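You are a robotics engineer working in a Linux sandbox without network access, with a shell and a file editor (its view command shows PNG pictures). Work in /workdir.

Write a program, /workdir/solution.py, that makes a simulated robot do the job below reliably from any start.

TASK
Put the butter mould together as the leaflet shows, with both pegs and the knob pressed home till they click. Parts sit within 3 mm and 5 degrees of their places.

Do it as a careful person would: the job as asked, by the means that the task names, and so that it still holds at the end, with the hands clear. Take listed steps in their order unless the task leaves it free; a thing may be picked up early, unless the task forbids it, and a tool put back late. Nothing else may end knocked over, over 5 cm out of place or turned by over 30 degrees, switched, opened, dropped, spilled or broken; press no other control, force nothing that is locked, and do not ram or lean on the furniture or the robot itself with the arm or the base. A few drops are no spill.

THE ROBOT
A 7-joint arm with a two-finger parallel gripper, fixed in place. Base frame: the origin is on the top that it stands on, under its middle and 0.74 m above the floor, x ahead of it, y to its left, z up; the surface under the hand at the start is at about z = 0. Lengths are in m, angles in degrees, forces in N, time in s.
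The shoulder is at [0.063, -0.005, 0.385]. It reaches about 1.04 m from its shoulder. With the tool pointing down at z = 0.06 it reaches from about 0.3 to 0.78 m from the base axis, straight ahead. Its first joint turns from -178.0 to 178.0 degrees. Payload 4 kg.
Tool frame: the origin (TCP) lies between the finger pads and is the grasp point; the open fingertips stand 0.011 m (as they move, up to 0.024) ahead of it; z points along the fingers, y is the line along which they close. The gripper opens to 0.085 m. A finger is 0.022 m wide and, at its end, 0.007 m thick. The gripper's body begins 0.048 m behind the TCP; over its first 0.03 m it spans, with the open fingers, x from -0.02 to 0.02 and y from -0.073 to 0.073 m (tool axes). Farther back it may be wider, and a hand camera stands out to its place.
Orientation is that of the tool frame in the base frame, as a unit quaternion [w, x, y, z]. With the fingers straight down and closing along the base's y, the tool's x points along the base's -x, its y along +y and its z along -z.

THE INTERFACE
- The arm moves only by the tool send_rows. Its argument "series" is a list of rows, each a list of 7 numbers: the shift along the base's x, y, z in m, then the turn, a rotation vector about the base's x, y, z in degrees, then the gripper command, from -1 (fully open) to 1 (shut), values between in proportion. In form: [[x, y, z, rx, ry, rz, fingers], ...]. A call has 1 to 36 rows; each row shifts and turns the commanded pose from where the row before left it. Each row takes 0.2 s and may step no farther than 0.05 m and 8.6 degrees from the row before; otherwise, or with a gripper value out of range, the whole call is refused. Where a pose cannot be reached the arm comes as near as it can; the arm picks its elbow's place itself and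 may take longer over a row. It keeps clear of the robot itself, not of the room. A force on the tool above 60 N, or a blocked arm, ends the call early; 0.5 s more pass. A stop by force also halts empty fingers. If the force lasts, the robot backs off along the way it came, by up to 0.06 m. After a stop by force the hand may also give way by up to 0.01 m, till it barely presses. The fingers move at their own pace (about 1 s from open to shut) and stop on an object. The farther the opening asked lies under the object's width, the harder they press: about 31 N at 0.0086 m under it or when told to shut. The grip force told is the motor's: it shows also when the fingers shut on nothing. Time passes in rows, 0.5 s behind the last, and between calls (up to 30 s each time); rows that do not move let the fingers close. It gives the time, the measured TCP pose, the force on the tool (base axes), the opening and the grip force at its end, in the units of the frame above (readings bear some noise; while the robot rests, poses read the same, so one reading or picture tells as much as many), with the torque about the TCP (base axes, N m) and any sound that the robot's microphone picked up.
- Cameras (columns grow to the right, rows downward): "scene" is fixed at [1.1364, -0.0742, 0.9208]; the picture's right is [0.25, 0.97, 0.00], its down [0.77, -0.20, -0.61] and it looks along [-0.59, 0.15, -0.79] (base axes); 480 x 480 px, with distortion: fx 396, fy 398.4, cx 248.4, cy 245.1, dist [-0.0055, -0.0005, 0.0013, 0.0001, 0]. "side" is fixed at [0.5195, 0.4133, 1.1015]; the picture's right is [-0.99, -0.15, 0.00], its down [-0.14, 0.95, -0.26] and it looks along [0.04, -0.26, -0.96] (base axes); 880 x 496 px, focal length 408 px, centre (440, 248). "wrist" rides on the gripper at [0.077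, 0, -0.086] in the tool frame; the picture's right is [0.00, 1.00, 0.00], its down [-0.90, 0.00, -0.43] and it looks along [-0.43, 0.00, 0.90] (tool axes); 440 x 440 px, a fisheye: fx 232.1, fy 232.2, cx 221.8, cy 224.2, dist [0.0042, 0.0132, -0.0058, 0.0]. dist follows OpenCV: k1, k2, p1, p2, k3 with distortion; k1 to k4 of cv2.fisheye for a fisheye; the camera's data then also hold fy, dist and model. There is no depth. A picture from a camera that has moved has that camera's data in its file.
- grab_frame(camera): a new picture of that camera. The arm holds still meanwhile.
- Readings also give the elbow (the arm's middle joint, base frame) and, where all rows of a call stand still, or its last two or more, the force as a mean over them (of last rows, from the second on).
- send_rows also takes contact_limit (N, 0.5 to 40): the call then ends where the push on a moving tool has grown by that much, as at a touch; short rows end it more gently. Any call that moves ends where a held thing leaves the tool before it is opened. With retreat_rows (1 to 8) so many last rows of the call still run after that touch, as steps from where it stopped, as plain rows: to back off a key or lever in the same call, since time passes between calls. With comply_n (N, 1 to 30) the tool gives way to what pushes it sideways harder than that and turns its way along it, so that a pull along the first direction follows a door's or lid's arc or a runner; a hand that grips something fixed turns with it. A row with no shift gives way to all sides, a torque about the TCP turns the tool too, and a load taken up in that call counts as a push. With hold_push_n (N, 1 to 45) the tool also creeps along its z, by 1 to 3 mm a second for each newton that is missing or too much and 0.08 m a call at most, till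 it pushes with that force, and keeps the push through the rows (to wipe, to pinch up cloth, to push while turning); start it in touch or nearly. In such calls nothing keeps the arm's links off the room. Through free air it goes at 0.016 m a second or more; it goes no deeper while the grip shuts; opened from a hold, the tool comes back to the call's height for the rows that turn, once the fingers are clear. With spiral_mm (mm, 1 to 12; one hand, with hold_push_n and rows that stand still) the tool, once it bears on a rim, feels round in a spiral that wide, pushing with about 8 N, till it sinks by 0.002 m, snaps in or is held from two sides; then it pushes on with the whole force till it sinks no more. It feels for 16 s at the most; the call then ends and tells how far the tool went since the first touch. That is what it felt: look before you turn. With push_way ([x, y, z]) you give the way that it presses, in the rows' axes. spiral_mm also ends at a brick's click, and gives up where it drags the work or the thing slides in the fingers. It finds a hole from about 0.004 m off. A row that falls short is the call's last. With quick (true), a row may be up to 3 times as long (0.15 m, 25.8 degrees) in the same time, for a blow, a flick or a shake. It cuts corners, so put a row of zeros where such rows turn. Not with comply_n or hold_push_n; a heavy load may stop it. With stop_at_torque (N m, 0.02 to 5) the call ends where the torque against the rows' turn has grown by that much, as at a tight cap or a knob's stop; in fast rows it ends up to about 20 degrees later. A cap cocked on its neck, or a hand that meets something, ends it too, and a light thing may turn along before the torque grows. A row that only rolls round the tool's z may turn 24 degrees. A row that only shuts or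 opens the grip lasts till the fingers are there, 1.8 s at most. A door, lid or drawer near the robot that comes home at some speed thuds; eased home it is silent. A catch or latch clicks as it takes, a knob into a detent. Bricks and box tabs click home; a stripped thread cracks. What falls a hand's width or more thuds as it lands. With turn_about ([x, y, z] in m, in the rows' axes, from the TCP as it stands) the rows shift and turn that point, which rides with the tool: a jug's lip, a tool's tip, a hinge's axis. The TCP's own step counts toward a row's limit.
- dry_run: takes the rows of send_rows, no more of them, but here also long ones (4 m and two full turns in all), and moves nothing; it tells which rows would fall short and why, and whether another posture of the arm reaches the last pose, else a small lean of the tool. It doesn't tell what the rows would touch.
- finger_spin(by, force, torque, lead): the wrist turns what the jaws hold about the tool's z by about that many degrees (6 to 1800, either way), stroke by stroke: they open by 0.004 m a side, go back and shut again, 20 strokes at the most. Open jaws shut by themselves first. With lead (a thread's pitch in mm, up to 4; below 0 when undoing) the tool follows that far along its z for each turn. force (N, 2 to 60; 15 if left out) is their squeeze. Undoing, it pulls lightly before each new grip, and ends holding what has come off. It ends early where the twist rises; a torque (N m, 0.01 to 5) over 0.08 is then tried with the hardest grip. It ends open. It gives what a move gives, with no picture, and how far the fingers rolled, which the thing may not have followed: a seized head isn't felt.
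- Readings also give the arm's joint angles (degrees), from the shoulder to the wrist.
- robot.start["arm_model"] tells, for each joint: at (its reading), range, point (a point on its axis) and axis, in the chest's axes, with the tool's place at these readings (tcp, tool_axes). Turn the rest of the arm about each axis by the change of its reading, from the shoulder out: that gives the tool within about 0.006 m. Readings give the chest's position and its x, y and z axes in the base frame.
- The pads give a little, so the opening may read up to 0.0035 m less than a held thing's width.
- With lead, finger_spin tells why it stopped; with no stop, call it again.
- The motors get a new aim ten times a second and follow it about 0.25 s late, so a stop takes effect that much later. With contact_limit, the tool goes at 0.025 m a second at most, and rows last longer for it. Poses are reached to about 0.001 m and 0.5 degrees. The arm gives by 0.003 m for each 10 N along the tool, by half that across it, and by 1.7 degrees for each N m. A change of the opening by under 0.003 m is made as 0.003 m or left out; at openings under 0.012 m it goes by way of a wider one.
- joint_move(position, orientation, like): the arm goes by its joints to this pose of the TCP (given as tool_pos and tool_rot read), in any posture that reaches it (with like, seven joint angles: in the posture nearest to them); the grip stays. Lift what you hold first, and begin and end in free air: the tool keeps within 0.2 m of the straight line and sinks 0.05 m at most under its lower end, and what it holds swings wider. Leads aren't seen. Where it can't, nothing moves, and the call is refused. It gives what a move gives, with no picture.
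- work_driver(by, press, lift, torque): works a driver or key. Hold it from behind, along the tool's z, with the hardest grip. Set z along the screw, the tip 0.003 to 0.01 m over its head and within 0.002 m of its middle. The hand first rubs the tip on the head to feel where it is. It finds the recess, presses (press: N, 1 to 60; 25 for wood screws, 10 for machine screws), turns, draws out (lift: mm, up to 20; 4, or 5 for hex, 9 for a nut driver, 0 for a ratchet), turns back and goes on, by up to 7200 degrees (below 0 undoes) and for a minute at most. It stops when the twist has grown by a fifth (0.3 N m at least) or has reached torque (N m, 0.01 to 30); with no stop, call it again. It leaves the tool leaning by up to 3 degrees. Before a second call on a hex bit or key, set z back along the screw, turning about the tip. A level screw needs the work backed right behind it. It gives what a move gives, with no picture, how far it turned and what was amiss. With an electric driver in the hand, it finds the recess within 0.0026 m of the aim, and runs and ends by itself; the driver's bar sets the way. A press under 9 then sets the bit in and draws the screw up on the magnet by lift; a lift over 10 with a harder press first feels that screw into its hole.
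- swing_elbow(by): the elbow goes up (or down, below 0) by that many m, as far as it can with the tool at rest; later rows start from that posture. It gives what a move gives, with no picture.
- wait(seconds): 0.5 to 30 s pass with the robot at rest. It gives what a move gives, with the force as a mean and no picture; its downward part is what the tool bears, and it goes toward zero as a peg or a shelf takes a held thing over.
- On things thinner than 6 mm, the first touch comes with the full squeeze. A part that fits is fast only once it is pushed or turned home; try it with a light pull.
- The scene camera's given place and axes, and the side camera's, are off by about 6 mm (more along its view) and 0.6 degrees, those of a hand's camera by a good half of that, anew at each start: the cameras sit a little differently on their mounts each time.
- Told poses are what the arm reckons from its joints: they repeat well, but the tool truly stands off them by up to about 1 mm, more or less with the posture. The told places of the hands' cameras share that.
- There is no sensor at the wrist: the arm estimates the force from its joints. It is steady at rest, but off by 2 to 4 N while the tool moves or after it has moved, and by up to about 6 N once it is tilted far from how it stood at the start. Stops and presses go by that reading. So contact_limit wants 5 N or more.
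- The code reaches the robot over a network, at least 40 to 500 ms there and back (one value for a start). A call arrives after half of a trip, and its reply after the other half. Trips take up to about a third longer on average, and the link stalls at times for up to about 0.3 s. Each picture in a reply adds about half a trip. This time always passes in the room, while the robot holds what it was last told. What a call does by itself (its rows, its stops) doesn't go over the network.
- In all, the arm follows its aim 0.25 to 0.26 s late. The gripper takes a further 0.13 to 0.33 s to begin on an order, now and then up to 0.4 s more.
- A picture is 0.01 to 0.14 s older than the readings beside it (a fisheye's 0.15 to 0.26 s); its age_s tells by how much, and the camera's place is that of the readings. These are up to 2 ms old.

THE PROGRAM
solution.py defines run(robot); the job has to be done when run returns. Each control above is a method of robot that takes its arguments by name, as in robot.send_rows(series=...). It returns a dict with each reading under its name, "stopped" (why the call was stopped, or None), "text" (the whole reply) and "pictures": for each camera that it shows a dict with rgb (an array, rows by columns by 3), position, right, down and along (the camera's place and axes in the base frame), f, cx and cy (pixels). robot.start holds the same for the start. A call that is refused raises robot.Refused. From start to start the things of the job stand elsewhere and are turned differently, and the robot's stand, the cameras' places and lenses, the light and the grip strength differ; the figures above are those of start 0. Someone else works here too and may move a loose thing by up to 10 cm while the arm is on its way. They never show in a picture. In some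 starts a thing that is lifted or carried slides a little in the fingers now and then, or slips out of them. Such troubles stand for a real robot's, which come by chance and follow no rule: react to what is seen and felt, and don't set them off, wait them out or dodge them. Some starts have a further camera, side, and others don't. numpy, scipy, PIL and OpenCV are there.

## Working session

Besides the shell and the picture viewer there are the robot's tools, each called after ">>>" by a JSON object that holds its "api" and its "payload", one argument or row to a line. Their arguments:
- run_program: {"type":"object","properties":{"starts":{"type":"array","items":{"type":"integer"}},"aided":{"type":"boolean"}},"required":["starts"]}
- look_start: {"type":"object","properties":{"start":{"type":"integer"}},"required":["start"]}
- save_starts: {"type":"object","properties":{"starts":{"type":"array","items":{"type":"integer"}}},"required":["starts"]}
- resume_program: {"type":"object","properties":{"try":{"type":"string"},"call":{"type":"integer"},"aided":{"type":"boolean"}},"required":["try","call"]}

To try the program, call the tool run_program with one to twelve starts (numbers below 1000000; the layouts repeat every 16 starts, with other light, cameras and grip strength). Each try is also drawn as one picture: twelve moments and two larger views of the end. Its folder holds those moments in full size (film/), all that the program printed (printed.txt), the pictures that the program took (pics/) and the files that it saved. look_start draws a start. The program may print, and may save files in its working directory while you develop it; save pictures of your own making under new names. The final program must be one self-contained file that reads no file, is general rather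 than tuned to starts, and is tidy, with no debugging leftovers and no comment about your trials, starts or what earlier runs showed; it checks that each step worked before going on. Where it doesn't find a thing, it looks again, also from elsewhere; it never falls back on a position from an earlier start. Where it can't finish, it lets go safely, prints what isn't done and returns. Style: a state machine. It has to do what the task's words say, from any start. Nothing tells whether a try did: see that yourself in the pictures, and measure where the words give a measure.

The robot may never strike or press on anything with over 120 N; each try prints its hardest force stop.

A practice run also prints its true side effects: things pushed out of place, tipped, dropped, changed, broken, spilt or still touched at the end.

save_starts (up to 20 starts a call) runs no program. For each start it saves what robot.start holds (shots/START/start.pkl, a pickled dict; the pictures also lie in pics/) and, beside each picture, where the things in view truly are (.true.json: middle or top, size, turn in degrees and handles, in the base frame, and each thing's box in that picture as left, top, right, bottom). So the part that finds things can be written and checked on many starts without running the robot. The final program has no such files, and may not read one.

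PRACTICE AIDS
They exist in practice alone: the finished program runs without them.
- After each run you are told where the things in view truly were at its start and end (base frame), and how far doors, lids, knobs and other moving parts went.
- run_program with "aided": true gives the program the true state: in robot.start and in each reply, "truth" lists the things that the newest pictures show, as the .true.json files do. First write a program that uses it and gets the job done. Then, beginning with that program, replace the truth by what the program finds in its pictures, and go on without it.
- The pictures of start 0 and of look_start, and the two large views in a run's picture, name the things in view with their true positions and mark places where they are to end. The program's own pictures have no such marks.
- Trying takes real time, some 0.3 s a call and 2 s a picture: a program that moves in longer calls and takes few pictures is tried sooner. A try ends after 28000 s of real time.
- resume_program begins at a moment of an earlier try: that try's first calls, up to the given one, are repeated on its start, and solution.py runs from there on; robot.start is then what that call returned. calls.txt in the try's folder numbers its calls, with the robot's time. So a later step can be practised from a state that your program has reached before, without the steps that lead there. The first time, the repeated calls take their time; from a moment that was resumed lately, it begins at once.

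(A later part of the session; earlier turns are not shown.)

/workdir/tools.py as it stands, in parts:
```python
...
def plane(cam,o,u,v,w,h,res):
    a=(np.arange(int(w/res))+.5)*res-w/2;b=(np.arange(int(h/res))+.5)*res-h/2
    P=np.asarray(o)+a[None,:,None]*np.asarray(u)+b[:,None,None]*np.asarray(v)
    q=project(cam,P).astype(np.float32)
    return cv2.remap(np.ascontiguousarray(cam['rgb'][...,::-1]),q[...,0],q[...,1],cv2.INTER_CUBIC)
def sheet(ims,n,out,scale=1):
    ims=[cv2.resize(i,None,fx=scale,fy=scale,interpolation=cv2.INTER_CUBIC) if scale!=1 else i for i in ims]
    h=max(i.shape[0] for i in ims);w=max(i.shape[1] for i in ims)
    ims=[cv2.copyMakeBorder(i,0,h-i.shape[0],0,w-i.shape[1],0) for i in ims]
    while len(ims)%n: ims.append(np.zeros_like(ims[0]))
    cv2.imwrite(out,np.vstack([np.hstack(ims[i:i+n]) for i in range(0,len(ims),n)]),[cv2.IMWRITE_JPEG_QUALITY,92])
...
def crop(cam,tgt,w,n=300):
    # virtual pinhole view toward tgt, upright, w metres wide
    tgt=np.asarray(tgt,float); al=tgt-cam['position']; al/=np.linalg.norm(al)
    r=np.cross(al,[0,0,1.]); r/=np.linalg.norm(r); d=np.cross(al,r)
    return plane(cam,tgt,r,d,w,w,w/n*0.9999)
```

View /workdir/v/a.jpg

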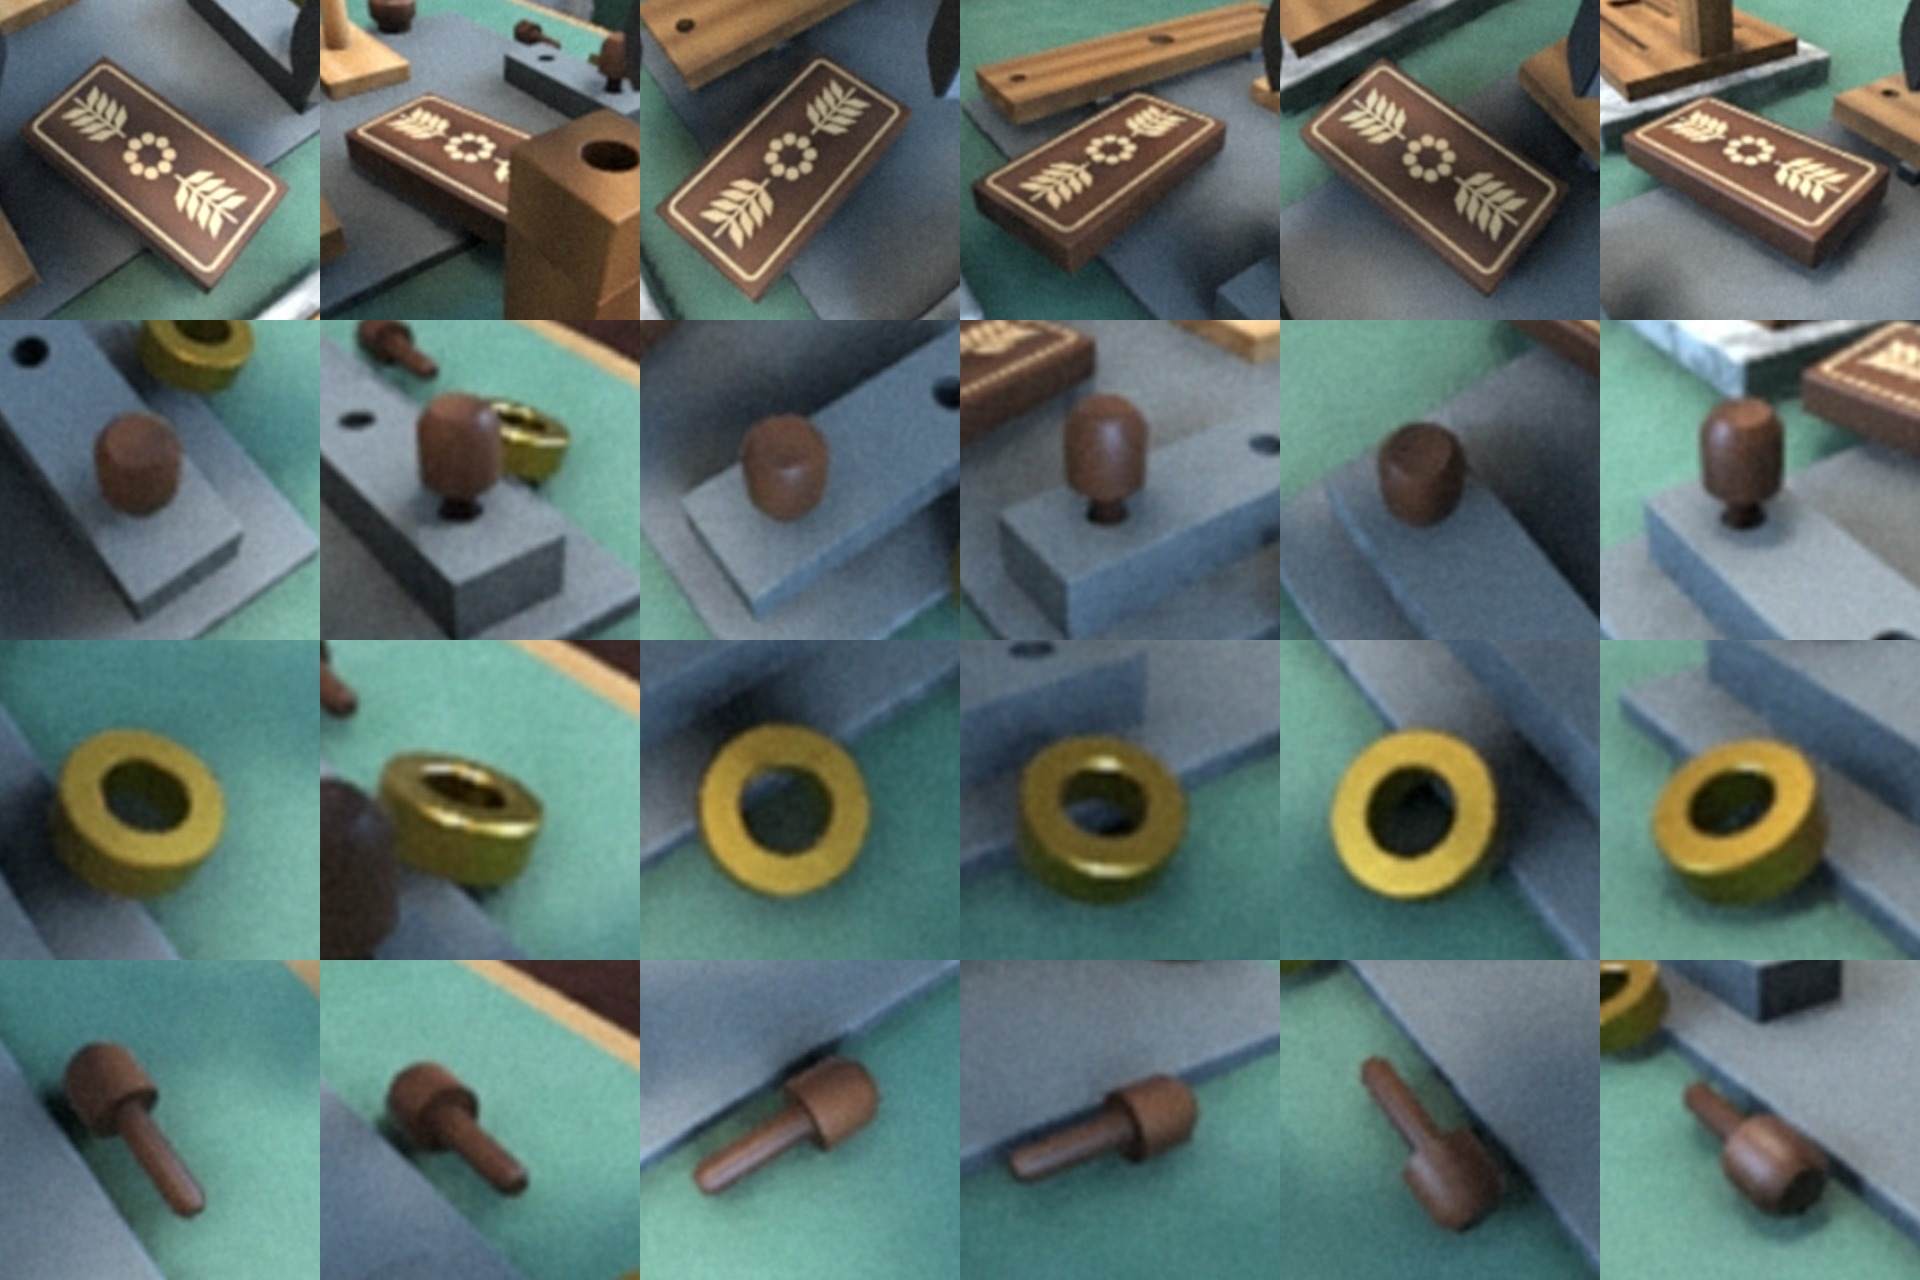

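View /workdir/v/b.jpg

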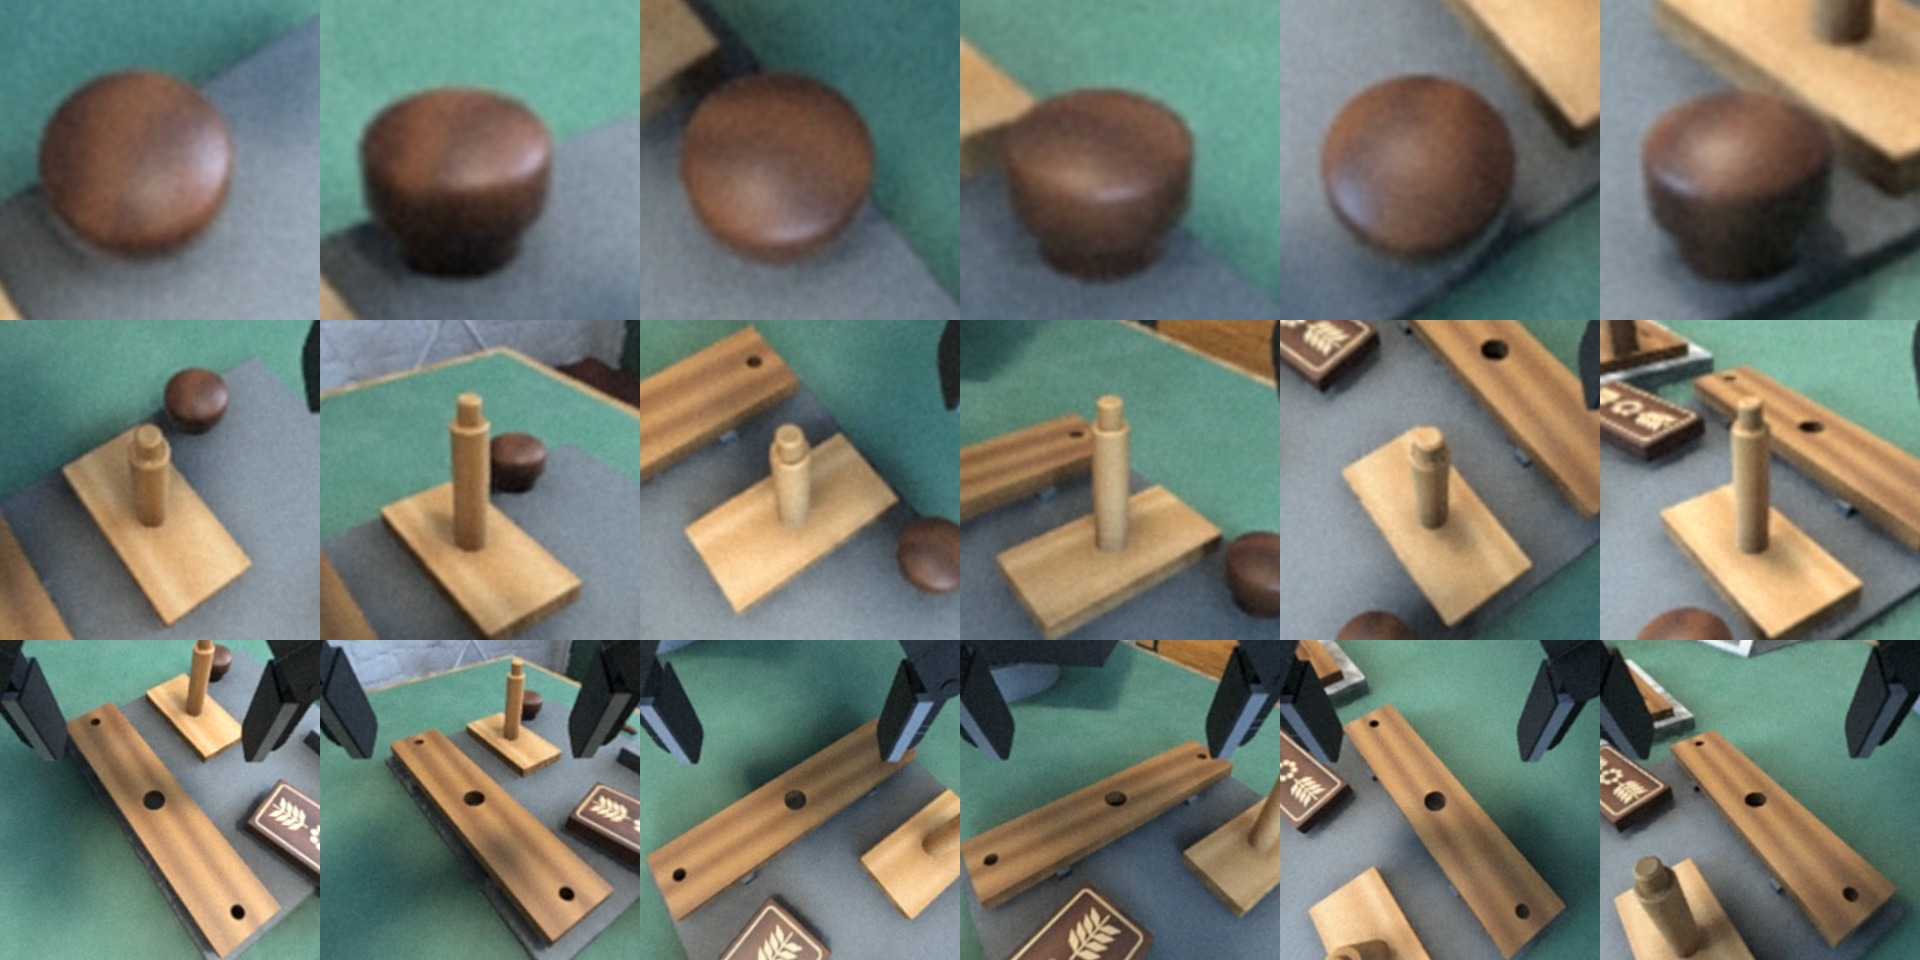

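```bash
cd /workdir; python3 - <<'E'
from tools import *
import json
S=pickle.load(open('runs/006_start15/shots.pkl','rb'))
ims=[crop(S[k*14+8+e][1],[0.239,0.479,0.018],.06,320) for k in range(2) for e in range(2)]
ims+=[crop(S[k*14+2+e][1],[0.235,0.31,0.018],.14,320) for k in range(1) for e in range(2)]
sheet(ims,6,'v/a.jpg')
ims=[]
for s in range(16):
    st=pickle.load(open(f'shots/{s}/start.pkl','rb'))
    T={t['name']:t for c in st['pictures'] for t in json.load(open(f'shots/{s}/pics/000_{c}.true.json'))['things']}
    c=np.array(T['yoke']['centre'])+[0.08,0.12,0]; c[2]=0.015
    ims.append(plane(st['pictures']['side'],c,[0,-1,0],[-1,0,0],.48,.48,0.001))
sheet(ims,4,'v/b.jpg')
E
```

```text
(no output)
```

View /workdir/v/a.jpg

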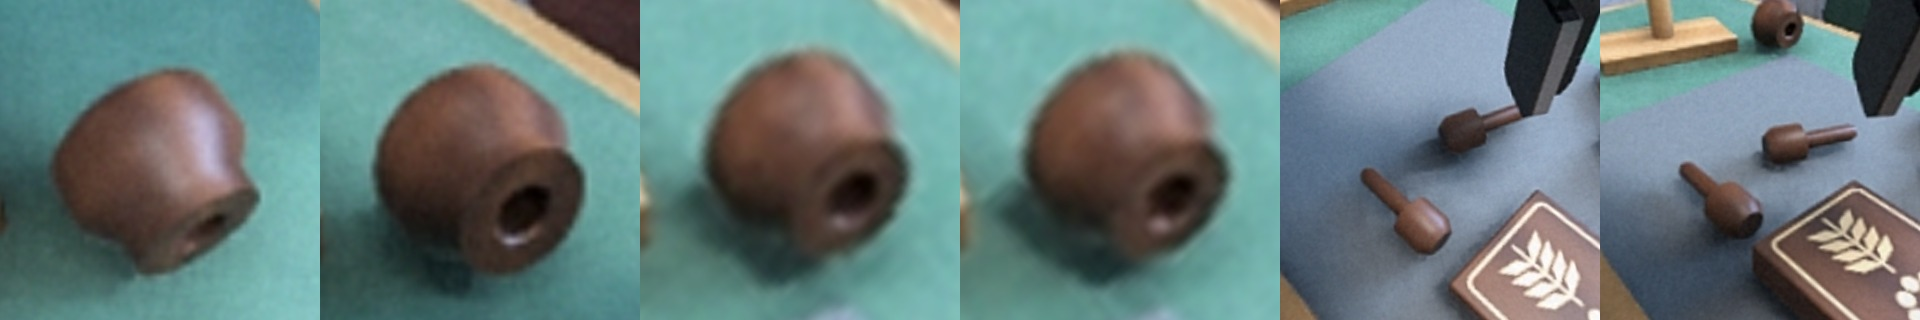

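View /workdir/v/b.jpg

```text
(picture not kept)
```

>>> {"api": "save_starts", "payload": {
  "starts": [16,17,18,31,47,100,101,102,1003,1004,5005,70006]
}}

```text
shots/16: start.pkl, pics/000_scene.true.json, pics/000_wrist.true.json, pics/000_side.true.json
shots/17: start.pkl, pics/000_scene.true.json, pics/000_wrist.true.json, pics/000_side.true.json
shots/18: start.pkl, pics/000_scene.true.json, pics/000_wrist.true.json, pics/000_side.true.json
shots/31: start.pkl, pics/000_scene.true.json, pics/000_wrist.true.json, pics/000_side.true.json
shots/47: start.pkl, pics/000_scene.true.json, pics/000_wrist.true.json, pics/000_side.true.json
shots/100: start.pkl, pics/000_scene.true.json, pics/000_wrist.true.json, pics/000_side.true.json
shots/101: start.pkl, pics/000_scene.true.json, pics/000_wrist.true.json, pics/000_side.true.json
shots/102: start.pkl, pics/000_scene.true.json, pics/000_wrist.true.json, pics/000_side.true.json
shots/1003: start.pkl, pics/000_scene.true.json, pics/000_wrist.true.json, pics/000_side.true.json
shots/1004: start.pkl, pics/000_scene.true.json, pics/000_wrist.true.json, pics/000_side.true.json
shots/5005: start.pkl, pics/000_scene.true.json, pics/000_wrist.true.json, pics/000_side.true.json
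shots/70006: start.pkl, pics/000_scene.true.json, pics/000_wrist.true.json, pics/000_side.true.json
```

```bash
cd /workdir; python3 - <<'E'
import pickle,json,numpy as np
def TT(s):
    st=pickle.load(open(f'shots/{s}/start.pkl','rb'))
    best=max((json.load(open(f'shots/{s}/pics/000_{c}.true.json'))['things'] for c in st['pictures']),key=len)
    return st,best
for s in (16,17,18,31,47,100,101,102,1003,1004,5005,70006):
    a,A=TT(s);b,B=TT(s%16)
    d=[np.abs(np.array(x['centre'])-y['centre']).max() for x,y in zip(A[:12],B[:12])]
    print(s,s%16,np.round(max(d),3),a['tool_pos'],b['tool_pos'],a['pictures']['scene']['position'].round(2),b['pictures']['scene']['position'].round(2),a['pictures']['wrist']['f'],a['pictures']['wrist']['cx'],a['pictures']['wrist']['dist'],list(a['pictures']), a['arm_model']['point'][1],a['chest position'])
E
```

```text
16 0 0.0 [0.5196, -0.16, 0.3319] [0.4659, -0.0518, 0.3449] [ 1.35 -0.04  0.7 ] [ 1.14 -0.07  0.92] 232.1 221.8 [ 0.0042  0.0132 -0.0058  0.    ] ['scene', 'wrist', 'side'] [0.0606, -0.0053, 0.0] [-0.0, -0.0002, 0.3848]
17 1 0.0 [0.5052, 0.079, 0.3554] [0.4431, 0.2577, 0.3215] [ 1.28 -0.09  1.26] [1.31 0.01 0.78] 232.1 221.8 [ 0.0042  0.0132 -0.0058  0.    ] ['scene', 'wrist', 'side'] [0.0579, -0.0049, 0.0] [0.0, 0.0001, 0.3847]
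18 2 0.0 [0.5425, -0.0318, 0.3424] [0.3574, 0.4068, 0.35] [ 1.33 -0.14  0.76] [1.4  0.   0.71] 232.1 221.8 [ 0.0042  0.0132 -0.0058  0.    ] ['scene', 'wrist', 'side'] [0.0624, -0.0048, 0.0] [-0.0, -0.0, 0.3847]
31 15 0.0 [0.4275, 0.3352, 0.3158] [0.3231, 0.4355, 0.2672] [ 1.05 -0.51  0.69] [ 0.95 -0.27  0.98] 232.1 221.8 [ 0.0042  0.0132 -0.0058  0.    ] ['scene', 'wrist', 'side'] [0.0631, -0.0044, 0.0] [0.0, -0.0001, 0.3849]
47 15 0.0 [0.4353, 0.2043, 0.2856] [0.3231, 0.4355, 0.2672] [ 1.36 -0.28  1.1 ] [ 0.95 -0.27  0.98] 232.1 221.8 [ 0.0042  0.0132 -0.0058  0.    ] ['scene', 'wrist', 'side'] [0.0607, -0.0053, 0.0] [0.0001, -0.0001, 0.3849]
100 4 0.0 [0.4593, 0.2548, 0.2794] [0.4481, 0.2979, 0.2948] [ 1.51 -0.36  0.92] [1.19 0.17 0.9 ] 232.1 221.8 [ 0.0042  0.0132 -0.0058  0.    ] ['scene', 'wrist', 'side'] [0.0617, -0.0051, 0.0] [-0.0, -0.0001, 0.3849]
101 5 0.0 [0.4143, 0.3185, 0.3165] [0.4935, -0.2282, 0.3539] [1.32 0.12 1.16] [0.33 0.74 0.83] 232.1 221.8 [ 0.0042  0.0132 -0.0058  0.    ] ['scene', 'wrist', 'side'] [0.063, -0.0044, 0.0] [-0.0001, -0.0, 0.3849]
102 6 0.0 [0.4712, 0.1014, 0.3588] [0.4565, -0.2993, 0.3588] [1.17 0.03 0.89] [0.39 0.94 0.65] 232.1 221.8 [ 0.0042  0.0132 -0.0058  0.    ] ['scene', 'wrist', 'side'] [0.0576, -0.0048, 0.0] [-0.0, -0.0001, 0.3849]
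1003 11 0.0 [0.4913, 0.0845, 0.3043] [0.4598, -0.0017, 0.3368] [0.11 0.94 0.7 ] [1.14 0.21 0.9 ] 232.1 221.8 [ 0.0042  0.0132 -0.0058  0.    ] ['scene', 'wrist', 'side'] [0.0575, -0.0048, 0.0] [-0.0001, -0.0001, 0.3851]
1004 12 0.0 [0.5666, 0.112, 0.2524] [0.5202, 0.1213, 0.2531] [ 1.46 -0.07  1.05] [-0.07  0.9   0.71] 232.1 221.8 [ 0.0042  0.0132 -0.0058  0.    ] ['scene', 'wrist', 'side'] [0.0585, -0.0052, 0.0] [-0.0001, 0.0001, 0.3848]
5005 13 0.0 [0.3255, 0.3319, 0.3539] [0.2685, 0.3541, 0.2773] [1.13 0.01 0.81] [ 1.03 -0.09  0.88] 232.1 221.8 [ 0.0042  0.0132 -0.0058  0.    ] ['scene', 'wrist', 'side'] [0.0639, -0.0037, 0.0] [0.0001, 0.0001, 0.3849]
70006 6 0.0 [0.4789, -0.2566, 0.3151] [0.4565, -0.2993, 0.3588] [1.3  0.06 0.74] [0.39 0.94 0.65] 232.1 221.8 [ 0.0042  0.0132 -0.0058  0.    ] ['scene', 'wrist', 'side'] [0.0586, -0.0052, 0.0] [-0.0001, -0.0001, 0.3848]
```

```bash
mkdir -p /workdir/src; cd /workdir; cat > src/10_geom.py <<'E'
import itertools

import cv2
import numpy as np
from scipy import ndimage
from scipy.spatial import ConvexHull, cKDTree
from scipy.spatial.transform import Rotation

MM = 1e-3
X, Y, Z = np.eye(3)


# ---------------------------------------------------------------- poses (4 x 4 matrices)

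def pose(R=None, p=(0, 0, 0)):
    T = np.eye(4)
    if R is not None:
        T[:3, :3] = R
    T[:3, 3] = p
    return T


def turn(axis, degrees):
    return Rotation.from_rotvec(np.radians(degrees) * np.asarray(axis, float)).as_matrix()


def spin(axis, degrees):
    return pose(turn(axis, degrees))


def shift(x=0.0, y=0.0, z=0.0):
    return pose(None, (x, y, z))


def moved(T, by):
    return pose(T[:3, :3], T[:3, 3] + by)


def inv(T):
    return pose(T[:3, :3].T, -T[:3, :3].T @ T[:3, 3])


def apply(T, P):
    return np.asarray(P, float) @ T[:3, :3].T + T[:3, 3]


def unit(v):
    v = np.asarray(v, float)
    return v / np.maximum(np.linalg.norm(v, axis=-1, keepdims=True), 1e-12)


def rotvec(R):
    return Rotation.from_matrix(R).as_rotvec()


def step_pose(d):
    return pose(Rotation.from_rotvec(d[3:]).as_matrix(), d[:3])


def pose_step(T):
    return np.r_[T[:3, 3], rotvec(T[:3, :3])]


def heading(v):
    return float(np.degrees(np.arctan2(v[1], v[0])))


def angle(a, b):
    return float(np.degrees(np.arccos(np.clip(unit(a) @ unit(b), -1, 1))))


def wrap(degrees, period=360.0):
    return (degrees + period / 2) % period - period / 2


def aligning(a, b):
    """The least rotation that takes direction a to direction b."""
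    axis = np.cross(a, b)
    if np.linalg.norm(axis) < 1e-9:
        axis = np.cross(a, X if abs(a[0]) < 0.9 else Y)
    return turn(unit(axis), angle(a, b))


# ---------------------------------------------------------------- shapes (given in mm, kept in m)

class Piece:
    """A convex solid."""

    def __init__(self, corners):
        self.corners = np.asarray(corners, float) * MM
        self.planes = np.unique(ConvexHull(self.corners).equations.round(7), axis=0)
        self.centre = (self.corners.min(0) + self.corners.max(0)) / 2
        self.radius = np.linalg.norm(self.corners - self.centre, axis=1).max()

    def distance(self, P):
        return (P @ self.planes[:, :3].T + self.planes[:, 3]).max(-1)

    def hides(self, P, eye, slack):
        """Which of the points the solid hides from the eye."""
        hidden = np.zeros(len(P), bool)
        ray = eye - P
        t = np.clip(((self.centre - P) * ray).sum(1) / (ray * ray).sum(1), 0, 1)
        near = np.linalg.norm(P + t[:, None] * ray - self.centre, axis=1) < self.radius + abs(slack)
        if near.any():
            out = P[near] @ self.planes[:, :3].T + self.planes[:, 3] + slack
            rate = ray[near] @ self.planes[:, :3].T
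            at = -out / np.where(np.abs(rate) < 1e-12, 1e-12, rate)
            enter = np.where(rate <= -1e-12, at, 0).max(1, initial=0)
            leave = np.where(rate > -1e-12, at, 1).min(1, initial=1)
            hidden[near] = enter < leave
        return hidden


def ring(r, z, n, at=(0, 0)):
    a = np.arange(n) * 2 * np.pi / n
    return np.c_[at[0] + r * np.cos(a), at[1] + r * np.sin(a), np.full(n, float(z))]


class Shape:
    """A union of convex pieces, with the edges by which a camera can follow it."""

    def __init__(self, spacing=2.5):
        self.spacing = spacing
        self.pieces, self.smooth = [], []
        self.points, self.tangents = np.zeros((0, 3)), np.zeros((0, 3))

    def line(self, a, b):
        a, b = np.array(a, float), np.array(b, float)
        length = np.linalg.norm(b - a)
        if length > 3.5:
            t = np.linspace(1.7, length - 1.7, max(1, round((length - 3.4) / self.spacing) + 1)) / length
            self.points = np.r_[self.points, (a + t[:, None] * (b - a)) * MM]
            self.tangents = np.r_[self.tangents, np.tile(unit(b - a), (len(t), 1))]
        return self

    def loop(self, corners):
        for a, b in zip(corners, np.roll(corners, -1, axis=0)):
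            self.line(a, b)
        return self

    def rectangle(self, x0, x1, y0, y1, z):
        return self.loop([(x0, y0, z), (x1, y0, z), (x1, y1, z), (x0, y1, z)])

    def circle(self, r, z, at=(0, 0)):
        n = max(20, round(2 * np.pi * r / self.spacing))
        self.points = np.r_[self.points, ring(r, z, n, at) * MM]
        self.tangents = np.r_[self.tangents, np.cross(Z, ring(1, 0, n))]
        return self

    def solid(self, x0, x1, y0, y1, z0, z1):
        self.pieces.append(Piece(list(itertools.product((x0, x1), (y0, y1), (z0, z1)))))
        return self

    def box(self, x0, x1, y0, y1, z0, z1, foot=True):
        self.solid(x0, x1, y0, y1, z0, z1).rectangle(x0, x1, y0, y1, z1)
        if foot:
            self.rectangle(x0, x1, y0, y1, z0)
        for x, y in itertools.product((x0, x1), (y0, y1)):
            self.line((x, y, z0), (x, y, z1))
        return self

    def lathe(self, profile):
        """A convex turned piece round z; the profile lists (radius, height)."""
        self.pieces.append(Piece(np.concatenate([ring(r, z, 16) for r, z in profile])))
        self.smooth.append(np.concatenate([ring(r, z, 48) for r, z in profile]) * MM)
        return self

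    def hides(self, P, eye, slack):
        hidden = np.zeros(len(P), bool)
        for piece in self.pieces:
            hidden |= piece.hides(P, eye, slack)
        return hidden

    def distance(self, P):
        return np.min([piece.distance(P) for piece in self.pieces], axis=0)

    def contour(self, eye):
        """Points and tangents of the edges and outlines that the eye sees (shape's own frame)."""
        P, T = [self.points], [self.tangents]
        for cloud in self.smooth:
            view = aligning(unit(cloud.mean(0) - eye), Z)
            q = (cloud - eye) @ view.T
            flat = q[:, :2] / q[:, 2:] * np.linalg.norm(cloud.mean(0) - eye)
            order = ConvexHull(flat).vertices
            order = np.r_[order, order[0]]
            run = np.r_[0, np.cumsum(np.linalg.norm(np.diff(flat[order], axis=0), axis=1))]
            s = np.arange(0, run[-1], 0.6 * self.spacing * MM)
            along = lambda u: np.stack([np.interp(u % run[-1], run, c) for c in cloud[order].T], 1)
            P.append(along(s))
            T.append(unit(along(s + 0.5 * MM) - along(s - 0.5 * MM)))
        P, T = np.concatenate(P), np.concatenate(T)
        seen = ~self.hides(P, eye, 0.15 * MM)
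        return P[seen], T[seen]
E
cat > src/30_vision.py <<'E'
# ---------------------------------------------------------------- pictures

class View:
    """One picture with its camera. For the hand's camera, `mount` corrects the told place."""

    def __init__(self, picture, mount=None, tool=None, opening=None):
        self.rgb = np.asarray(picture["rgb"])
        axes = np.c_[picture["right"], picture["down"], picture["along"]]
        self.told = pose(Rotation.from_matrix(axes).as_matrix(), picture["position"])
        self.mount = np.eye(4) if mount is None else mount
        self.focal = np.array([picture["f"], picture.get("fy", picture["f"])], float)
        self.centre = np.array([picture["cx"], picture["cy"]], float)
        self.dist = np.asarray(picture.get("dist", np.zeros(5)), float)
        self.fisheye = picture.get("model") == "fisheye"
        self.tool, self.opening = tool, opening
        self.image = cv2.GaussianBlur(self.rgb.astype(np.float32), (0, 0), 0.6)

    @property
    def T(self):
        return self.told @ self.mount

    def project(self, P):
        x, y, z = np.moveaxis(apply(inv(self.T), P), -1, 0)
        d = self.dist
        if self.fisheye:
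            r = np.maximum(np.hypot(x, y), 1e-12)
            a = np.arctan2(r, z)
            s = a * (1 + a ** 2 * (d[0] + a ** 2 * (d[1] + a ** 2 * (d[2] + a ** 2 * d[3])))) / r
            s = np.where(a < 1.3, s, 10 / r)
            return np.stack([x * s, y * s], -1) * self.focal + self.centre
        x, y = x / np.maximum(z, 1e-3), y / np.maximum(z, 1e-3)
        r2 = np.minimum(x * x + y * y, 2)
        k = 1 + r2 * (d[0] + r2 * (d[1] + r2 * d[4]))
        q = [x * k + 2 * d[2] * x * y + d[3] * (r2 + 2 * x * x), y * k + d[2] * (r2 + 2 * y * y) + 2 * d[3] * x * y]
        return np.stack(q, -1) * self.focal + self.centre

    def inside(self, q, margin=4):
        h, w = self.rgb.shape[:2]
        ok = (q[..., 0] > margin) & (q[..., 0] < w - margin) & (q[..., 1] > margin) & (q[..., 1] < h - margin)
        if self.fisheye:
            ok &= np.linalg.norm(q - self.centre, axis=-1) < 0.53 * w
        return ok


def sample(image, q):
    q = np.asarray(q, np.float32)
    flat = q.reshape(-1, 2)
    rows = np.resize(flat, (-(-max(len(flat), 1) // 1024), 1024, 2))
    out = cv2.remap(image, rows, None, cv2.INTER_LINEAR, borderMode=cv2.BORDER_REPLICATE)
    return out.reshape((-1,) + image.shape[2:])[:len(flat)].reshape(q.shape[:-1] + image.shape[2:])


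def visible_contour(view, shape, T, others):
    """The shape's contour at pose T, less what other bodies hide and what runs too close to tell apart."""
    eye = view.T[:3, 3]
    local, tangent = shape.contour(apply(inv(T), eye))
    P = apply(T, local)
    q = view.project(P)
    keep = view.inside(q)
    for other, at, slack in others:
        back = inv(at)
        keep[keep] = ~other.hides(apply(back, P[keep]), apply(back, eye), slack)
    local, P, q, tangent = local[keep], P[keep], q[keep], tangent[keep]
    along = view.project(P + tangent @ T[:3, :3].T * 0.2 * MM) - q
    scale = view.focal[0] * 0.2 * MM / np.linalg.norm(P - eye, axis=1)
    keep = np.linalg.norm(along, axis=1) > 0.3 * scale
    normal = unit(along)[:, ::-1] * (1, -1)
    if len(q) > 1:
        i, j = cKDTree(q).query_pairs(5.0, output_type="ndarray").T
        gap = np.abs(((q[j] - q[i]) * normal[i]).sum(1))
        crowded = (np.abs((normal[i] * normal[j]).sum(1)) > 0.95) & (gap > 0.9) & (gap < 2.8)
        keep[i[crowded]] = keep[j[crowded]] = False
    return local[keep], tangent[keep], q[keep], normal[keep]


def find_edges(view, q, normal, reach):
    """For each point, the offset (px) along its normal of the likeliest edge, and that edge's strength."""
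    s = np.arange(-reach - 1.5, reach + 1.51, 0.5)
    side = normal[:, ::-1] * (1, -1)
    line = q[:, None] + s[None, :, None] * normal[:, None]
    colour = np.mean([sample(view.image, line + k * side[:, None]) for k in (-1.4, 0, 1.4)], axis=0)
    level = (colour[:, 2:] + colour[:, :-2]).mean(2) / 2
    slope = np.linalg.norm(colour[:, 2:] - colour[:, :-2], axis=2) / np.sqrt(level + 25) * 11
    s = s[1:-1]
    peak = (slope[:, 1:-1] >= slope[:, :-2]) & (slope[:, 1:-1] > slope[:, 2:])
    merit = np.where(peak, np.sqrt(slope[:, 1:-1]) * np.exp(-0.5 * (s[1:-1] / (0.8 * reach)) ** 2), 0)
    k = merit.argmax(1) + 1
    rows = np.arange(len(q))
    a, b, c = slope[rows, k - 1], slope[rows, k], slope[rows, k + 1]
    offset = s[k] + 0.25 * np.clip((a - c) / np.minimum(a - 2 * b + c, -1e-6), -1, 1)
    return offset, np.where(merit.max(1) > 0, b, 0)


def edge_terms(view, shape, T, others, reach):
    """Per contour point: world place, how its picture moves along the normal with it, edge offset, strength."""
    local, _, q, normal = visible_contour(view, shape, T, others)
    P = apply(T, local)
    if not len(P):
        return P, P, np.zeros(0), np.zeros(0)
    offset, strength = find_edges(view, q, normal, reach)
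    grad = np.stack([((view.project(P + 1e-5 * e) - q) * normal).sum(1) / 1e-5 for e in np.eye(3)], 1)
    return P, grad, offset, strength


def body_jacobian(T, P, grad):
    R = T[:3, :3]
    return np.c_[grad @ R, np.cross(P - T[:3, 3], grad) @ R]


def edge_weights(offset, strength, reach):
    return np.clip((strength - 4) / 12, 0, 1) / (1 + (offset / (0.25 * reach)) ** 2) ** 2
E
cat > build.py <<'E'
import glob,sys
s='\n\n'.join(open(f).read() for f in sorted(glob.glob('/workdir/src/*.py')))
open('/workdir/core.py','w').write(s)
E
python3 build.py
cat > meas.py <<'E'
from core import *
import tools,pickle
from scipy.optimize import least_squares
def base(d):
    s=Shape()
    s.box(-d['mx'],d['mx'],-d['my'],d['my'],0,d['mz'],foot=False)
    s.box(-d['px'],d['px'],-d['py'],d['py'],d['mz'],d['pz'])
    s.rectangle(-d['rx'],d['rx'],-d['ry'],d['ry'],d['pz'])
    for k in (-1,1):
        s.rectangle(-d['gx'],d['gx'],k*d['g0'],k*d['g1'],d['pz'])
        s.box(k*d['ox']-d['ow'],k*d['ox']+d['ow'],-d['oy'],d['oy'],d['pz'],d['oz'])
        s.circle(d['hr'],d['oz'],(k*d['hx'],0))
    return s
def draw(v,items,path=None,sc=3):
    im=cv2.resize(v.rgb[...,::-1].copy(),None,fx=sc,fy=sc,interpolation=cv2.INTER_CUBIC)
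    for sh,T,oth in items:
        l,t,q,n=visible_contour(v,sh,T,oth)
        for p in (q+.5)*sc-.5: cv2.circle(im,(int(p[0]*16),int(p[1]*16)),14,(0,0,255),-1,cv2.LINE_AA,4)
    return im
def measure(views,build,d,Ts,free,mount,fitmount=False,sig=(1,1,1,1,1,1),reaches=(8,8,6,4,4,3,3,2.5,2.5),perview=False,others=[]):
    # Ts: list of poses of the same shape; joint fit of dims
    Ts=[T.copy() for T in Ts]; d=dict(d); 
    for it,reach in enumerate(reaches):
        fr=free if it>=2 else []
        sh=build(d); n=6*len(Ts)+6+len(fr); A=[];b=[];W=[]
        alt=[build({**d,k:d[k]+0.2}) for k in fr]
        for v in views:
            v.mount=mount
            for ti,T in enumerate(Ts):
                oth=[(sh,U,0) for j,U in enumerate(Ts) if j!=ti]+others
                local,tan,q,nm=visible_contour(v,sh,T,oth)
                k=~((q[:,1]>255)&(np.abs(q[:,0]-224)>65))&(q[:,1]<350); local,tan,q,nm=local[k],tan[k],q[k],nm[k]
                if not len(q): continue
                P=apply(T,local); off,st=find_edges(v,q,nm,reach)
                g=np.stack([((v.project(P+1e-5*e)-q)*nm).sum(1)/1e-5 for e in np.eye(3)],1)
                J=np.zeros((len(P),n)); J[:,6*ti:6*ti+6]=body_jacobian(T,P,g)
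                if fitmount: J[:,6*len(Ts):6*len(Ts)+6]=-body_jacobian(v.T,P,g)
                eye=apply(inv(T),v.T[:3,3])
                for j,a in enumerate(alt):
                    l2,t2=a.contour(eye); q2=v.project(apply(T,l2))
                    dd,ii=cKDTree(l2).query(local)
                    tt=v.project(apply(T,l2[ii]+t2[ii]*2e-4))-q2[ii]; n2=unit(tt)[:,::-1]*(1,-1); n2*=np.sign((n2*nm).sum(1))[:,None]; n2=unit(n2+nm)
                    x=((q2[ii]-q)*n2).sum(1)/0.2; x[(np.abs((t2[ii]*tan).sum(1))<0.8)|(np.abs(x)>4)]=0
                    J[:,6*len(Ts)+6+j]=x
                A.append(J);b.append(off);W.append(edge_weights(off,st,reach))
        A=np.concatenate(A);b=np.concatenate(b);W=np.concatenate(W)
        H=A.T@(A*W[:,None])+np.diag(np.r_[np.tile(1/np.array(sig)**2,len(Ts)),np.ones(6)*1e2,np.ones(len(fr))*1.0])
        x=np.linalg.solve(H,A.T@(W*b))
        Ts=[T@step_pose(x[6*i:6*i+6]) for i,T in enumerate(Ts)]
        mount=mount@step_pose(x[6*len(Ts):6*len(Ts)+6])
        for j,k in enumerate(fr): d[k]+=float(np.clip(x[6*len(Ts)+6+j],-1,1))
    for v in views: v.mount=mount
    print('n',len(b),'rms',np.sqrt((W*b*b).sum()/W.sum()).round(3),'inl',np.mean(np.abs(b)<1).round(2))
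    print({k:round(x,2) for k,x in d.items()})
    for T in Ts: print('  pos',(T[:3,3]*1e3).round(2),'yaw',round(heading(T[:3,0]),2),'z',T[:3,2].round(4))
    if fitmount: print('mount',(pose_step(mount)[:3]*1e3).round(2),np.degrees(pose_step(mount)[3:]).round(3))
    return d,Ts,mount
if __name__=='__main__':
    S=pickle.load(open('runs/005_start0/shots.pkl','rb'))
    V=[View(s[1]) for s in S[:9]]
    d=dict(mx=120,my=75,mz=20,px=110,py=55,pz=32,rx=30.5,ry=14.5,gx=75.5,g0=26,g1=39,ox=97,ow=11,oy=11,oz=90,hr=4.3,hx=97)
    T=pose(turn(Z,135),(0.516,0.092,0))
    d,Ts,mount=measure(V,base,d,[T],[k for k in d if k!='oz'],np.eye(4),True,sig=(1,1,1,1,1,1),reaches=(10,8,8,8,6,6,4,4,3,3,2.5,2.5))
    pickle.dump(mount,open('mount0.pkl','wb'))
    tools.sheet([draw(V[i],[(base(d),Ts[0],[])])[250:1000,150:1150] for i in (0,2,4,5)],2,'v/a.jpg')
E
time python3 meas.py
```

```text
n 7888 rms 0.268 inl 0.93
{'mx': 118.9, 'my': 74.41, 'mz': 19.25, 'px': 109.0, 'py': 54.49, 'pz': 32.42, 'rx': 30.42, 'ry': 14.12, 'gx': 74.76, 'g0': 25.52, 'g1': 37.99, 'ox': 95.39, 'ow': 10.73, 'oy': 10.65, 'oz': 90, 'hr': 3.74, 'hx': 95.48}
  pos [516.06  92.99  -1.62] yaw 135.11 z [-2.0e-04 -1.1e-03  1.0e+00]
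mount [-4.9   1.83 -0.52] [-0.267  0.195  0.184]
real	0m5.576s
user	0m6.281s
sys	0m0.247s
```

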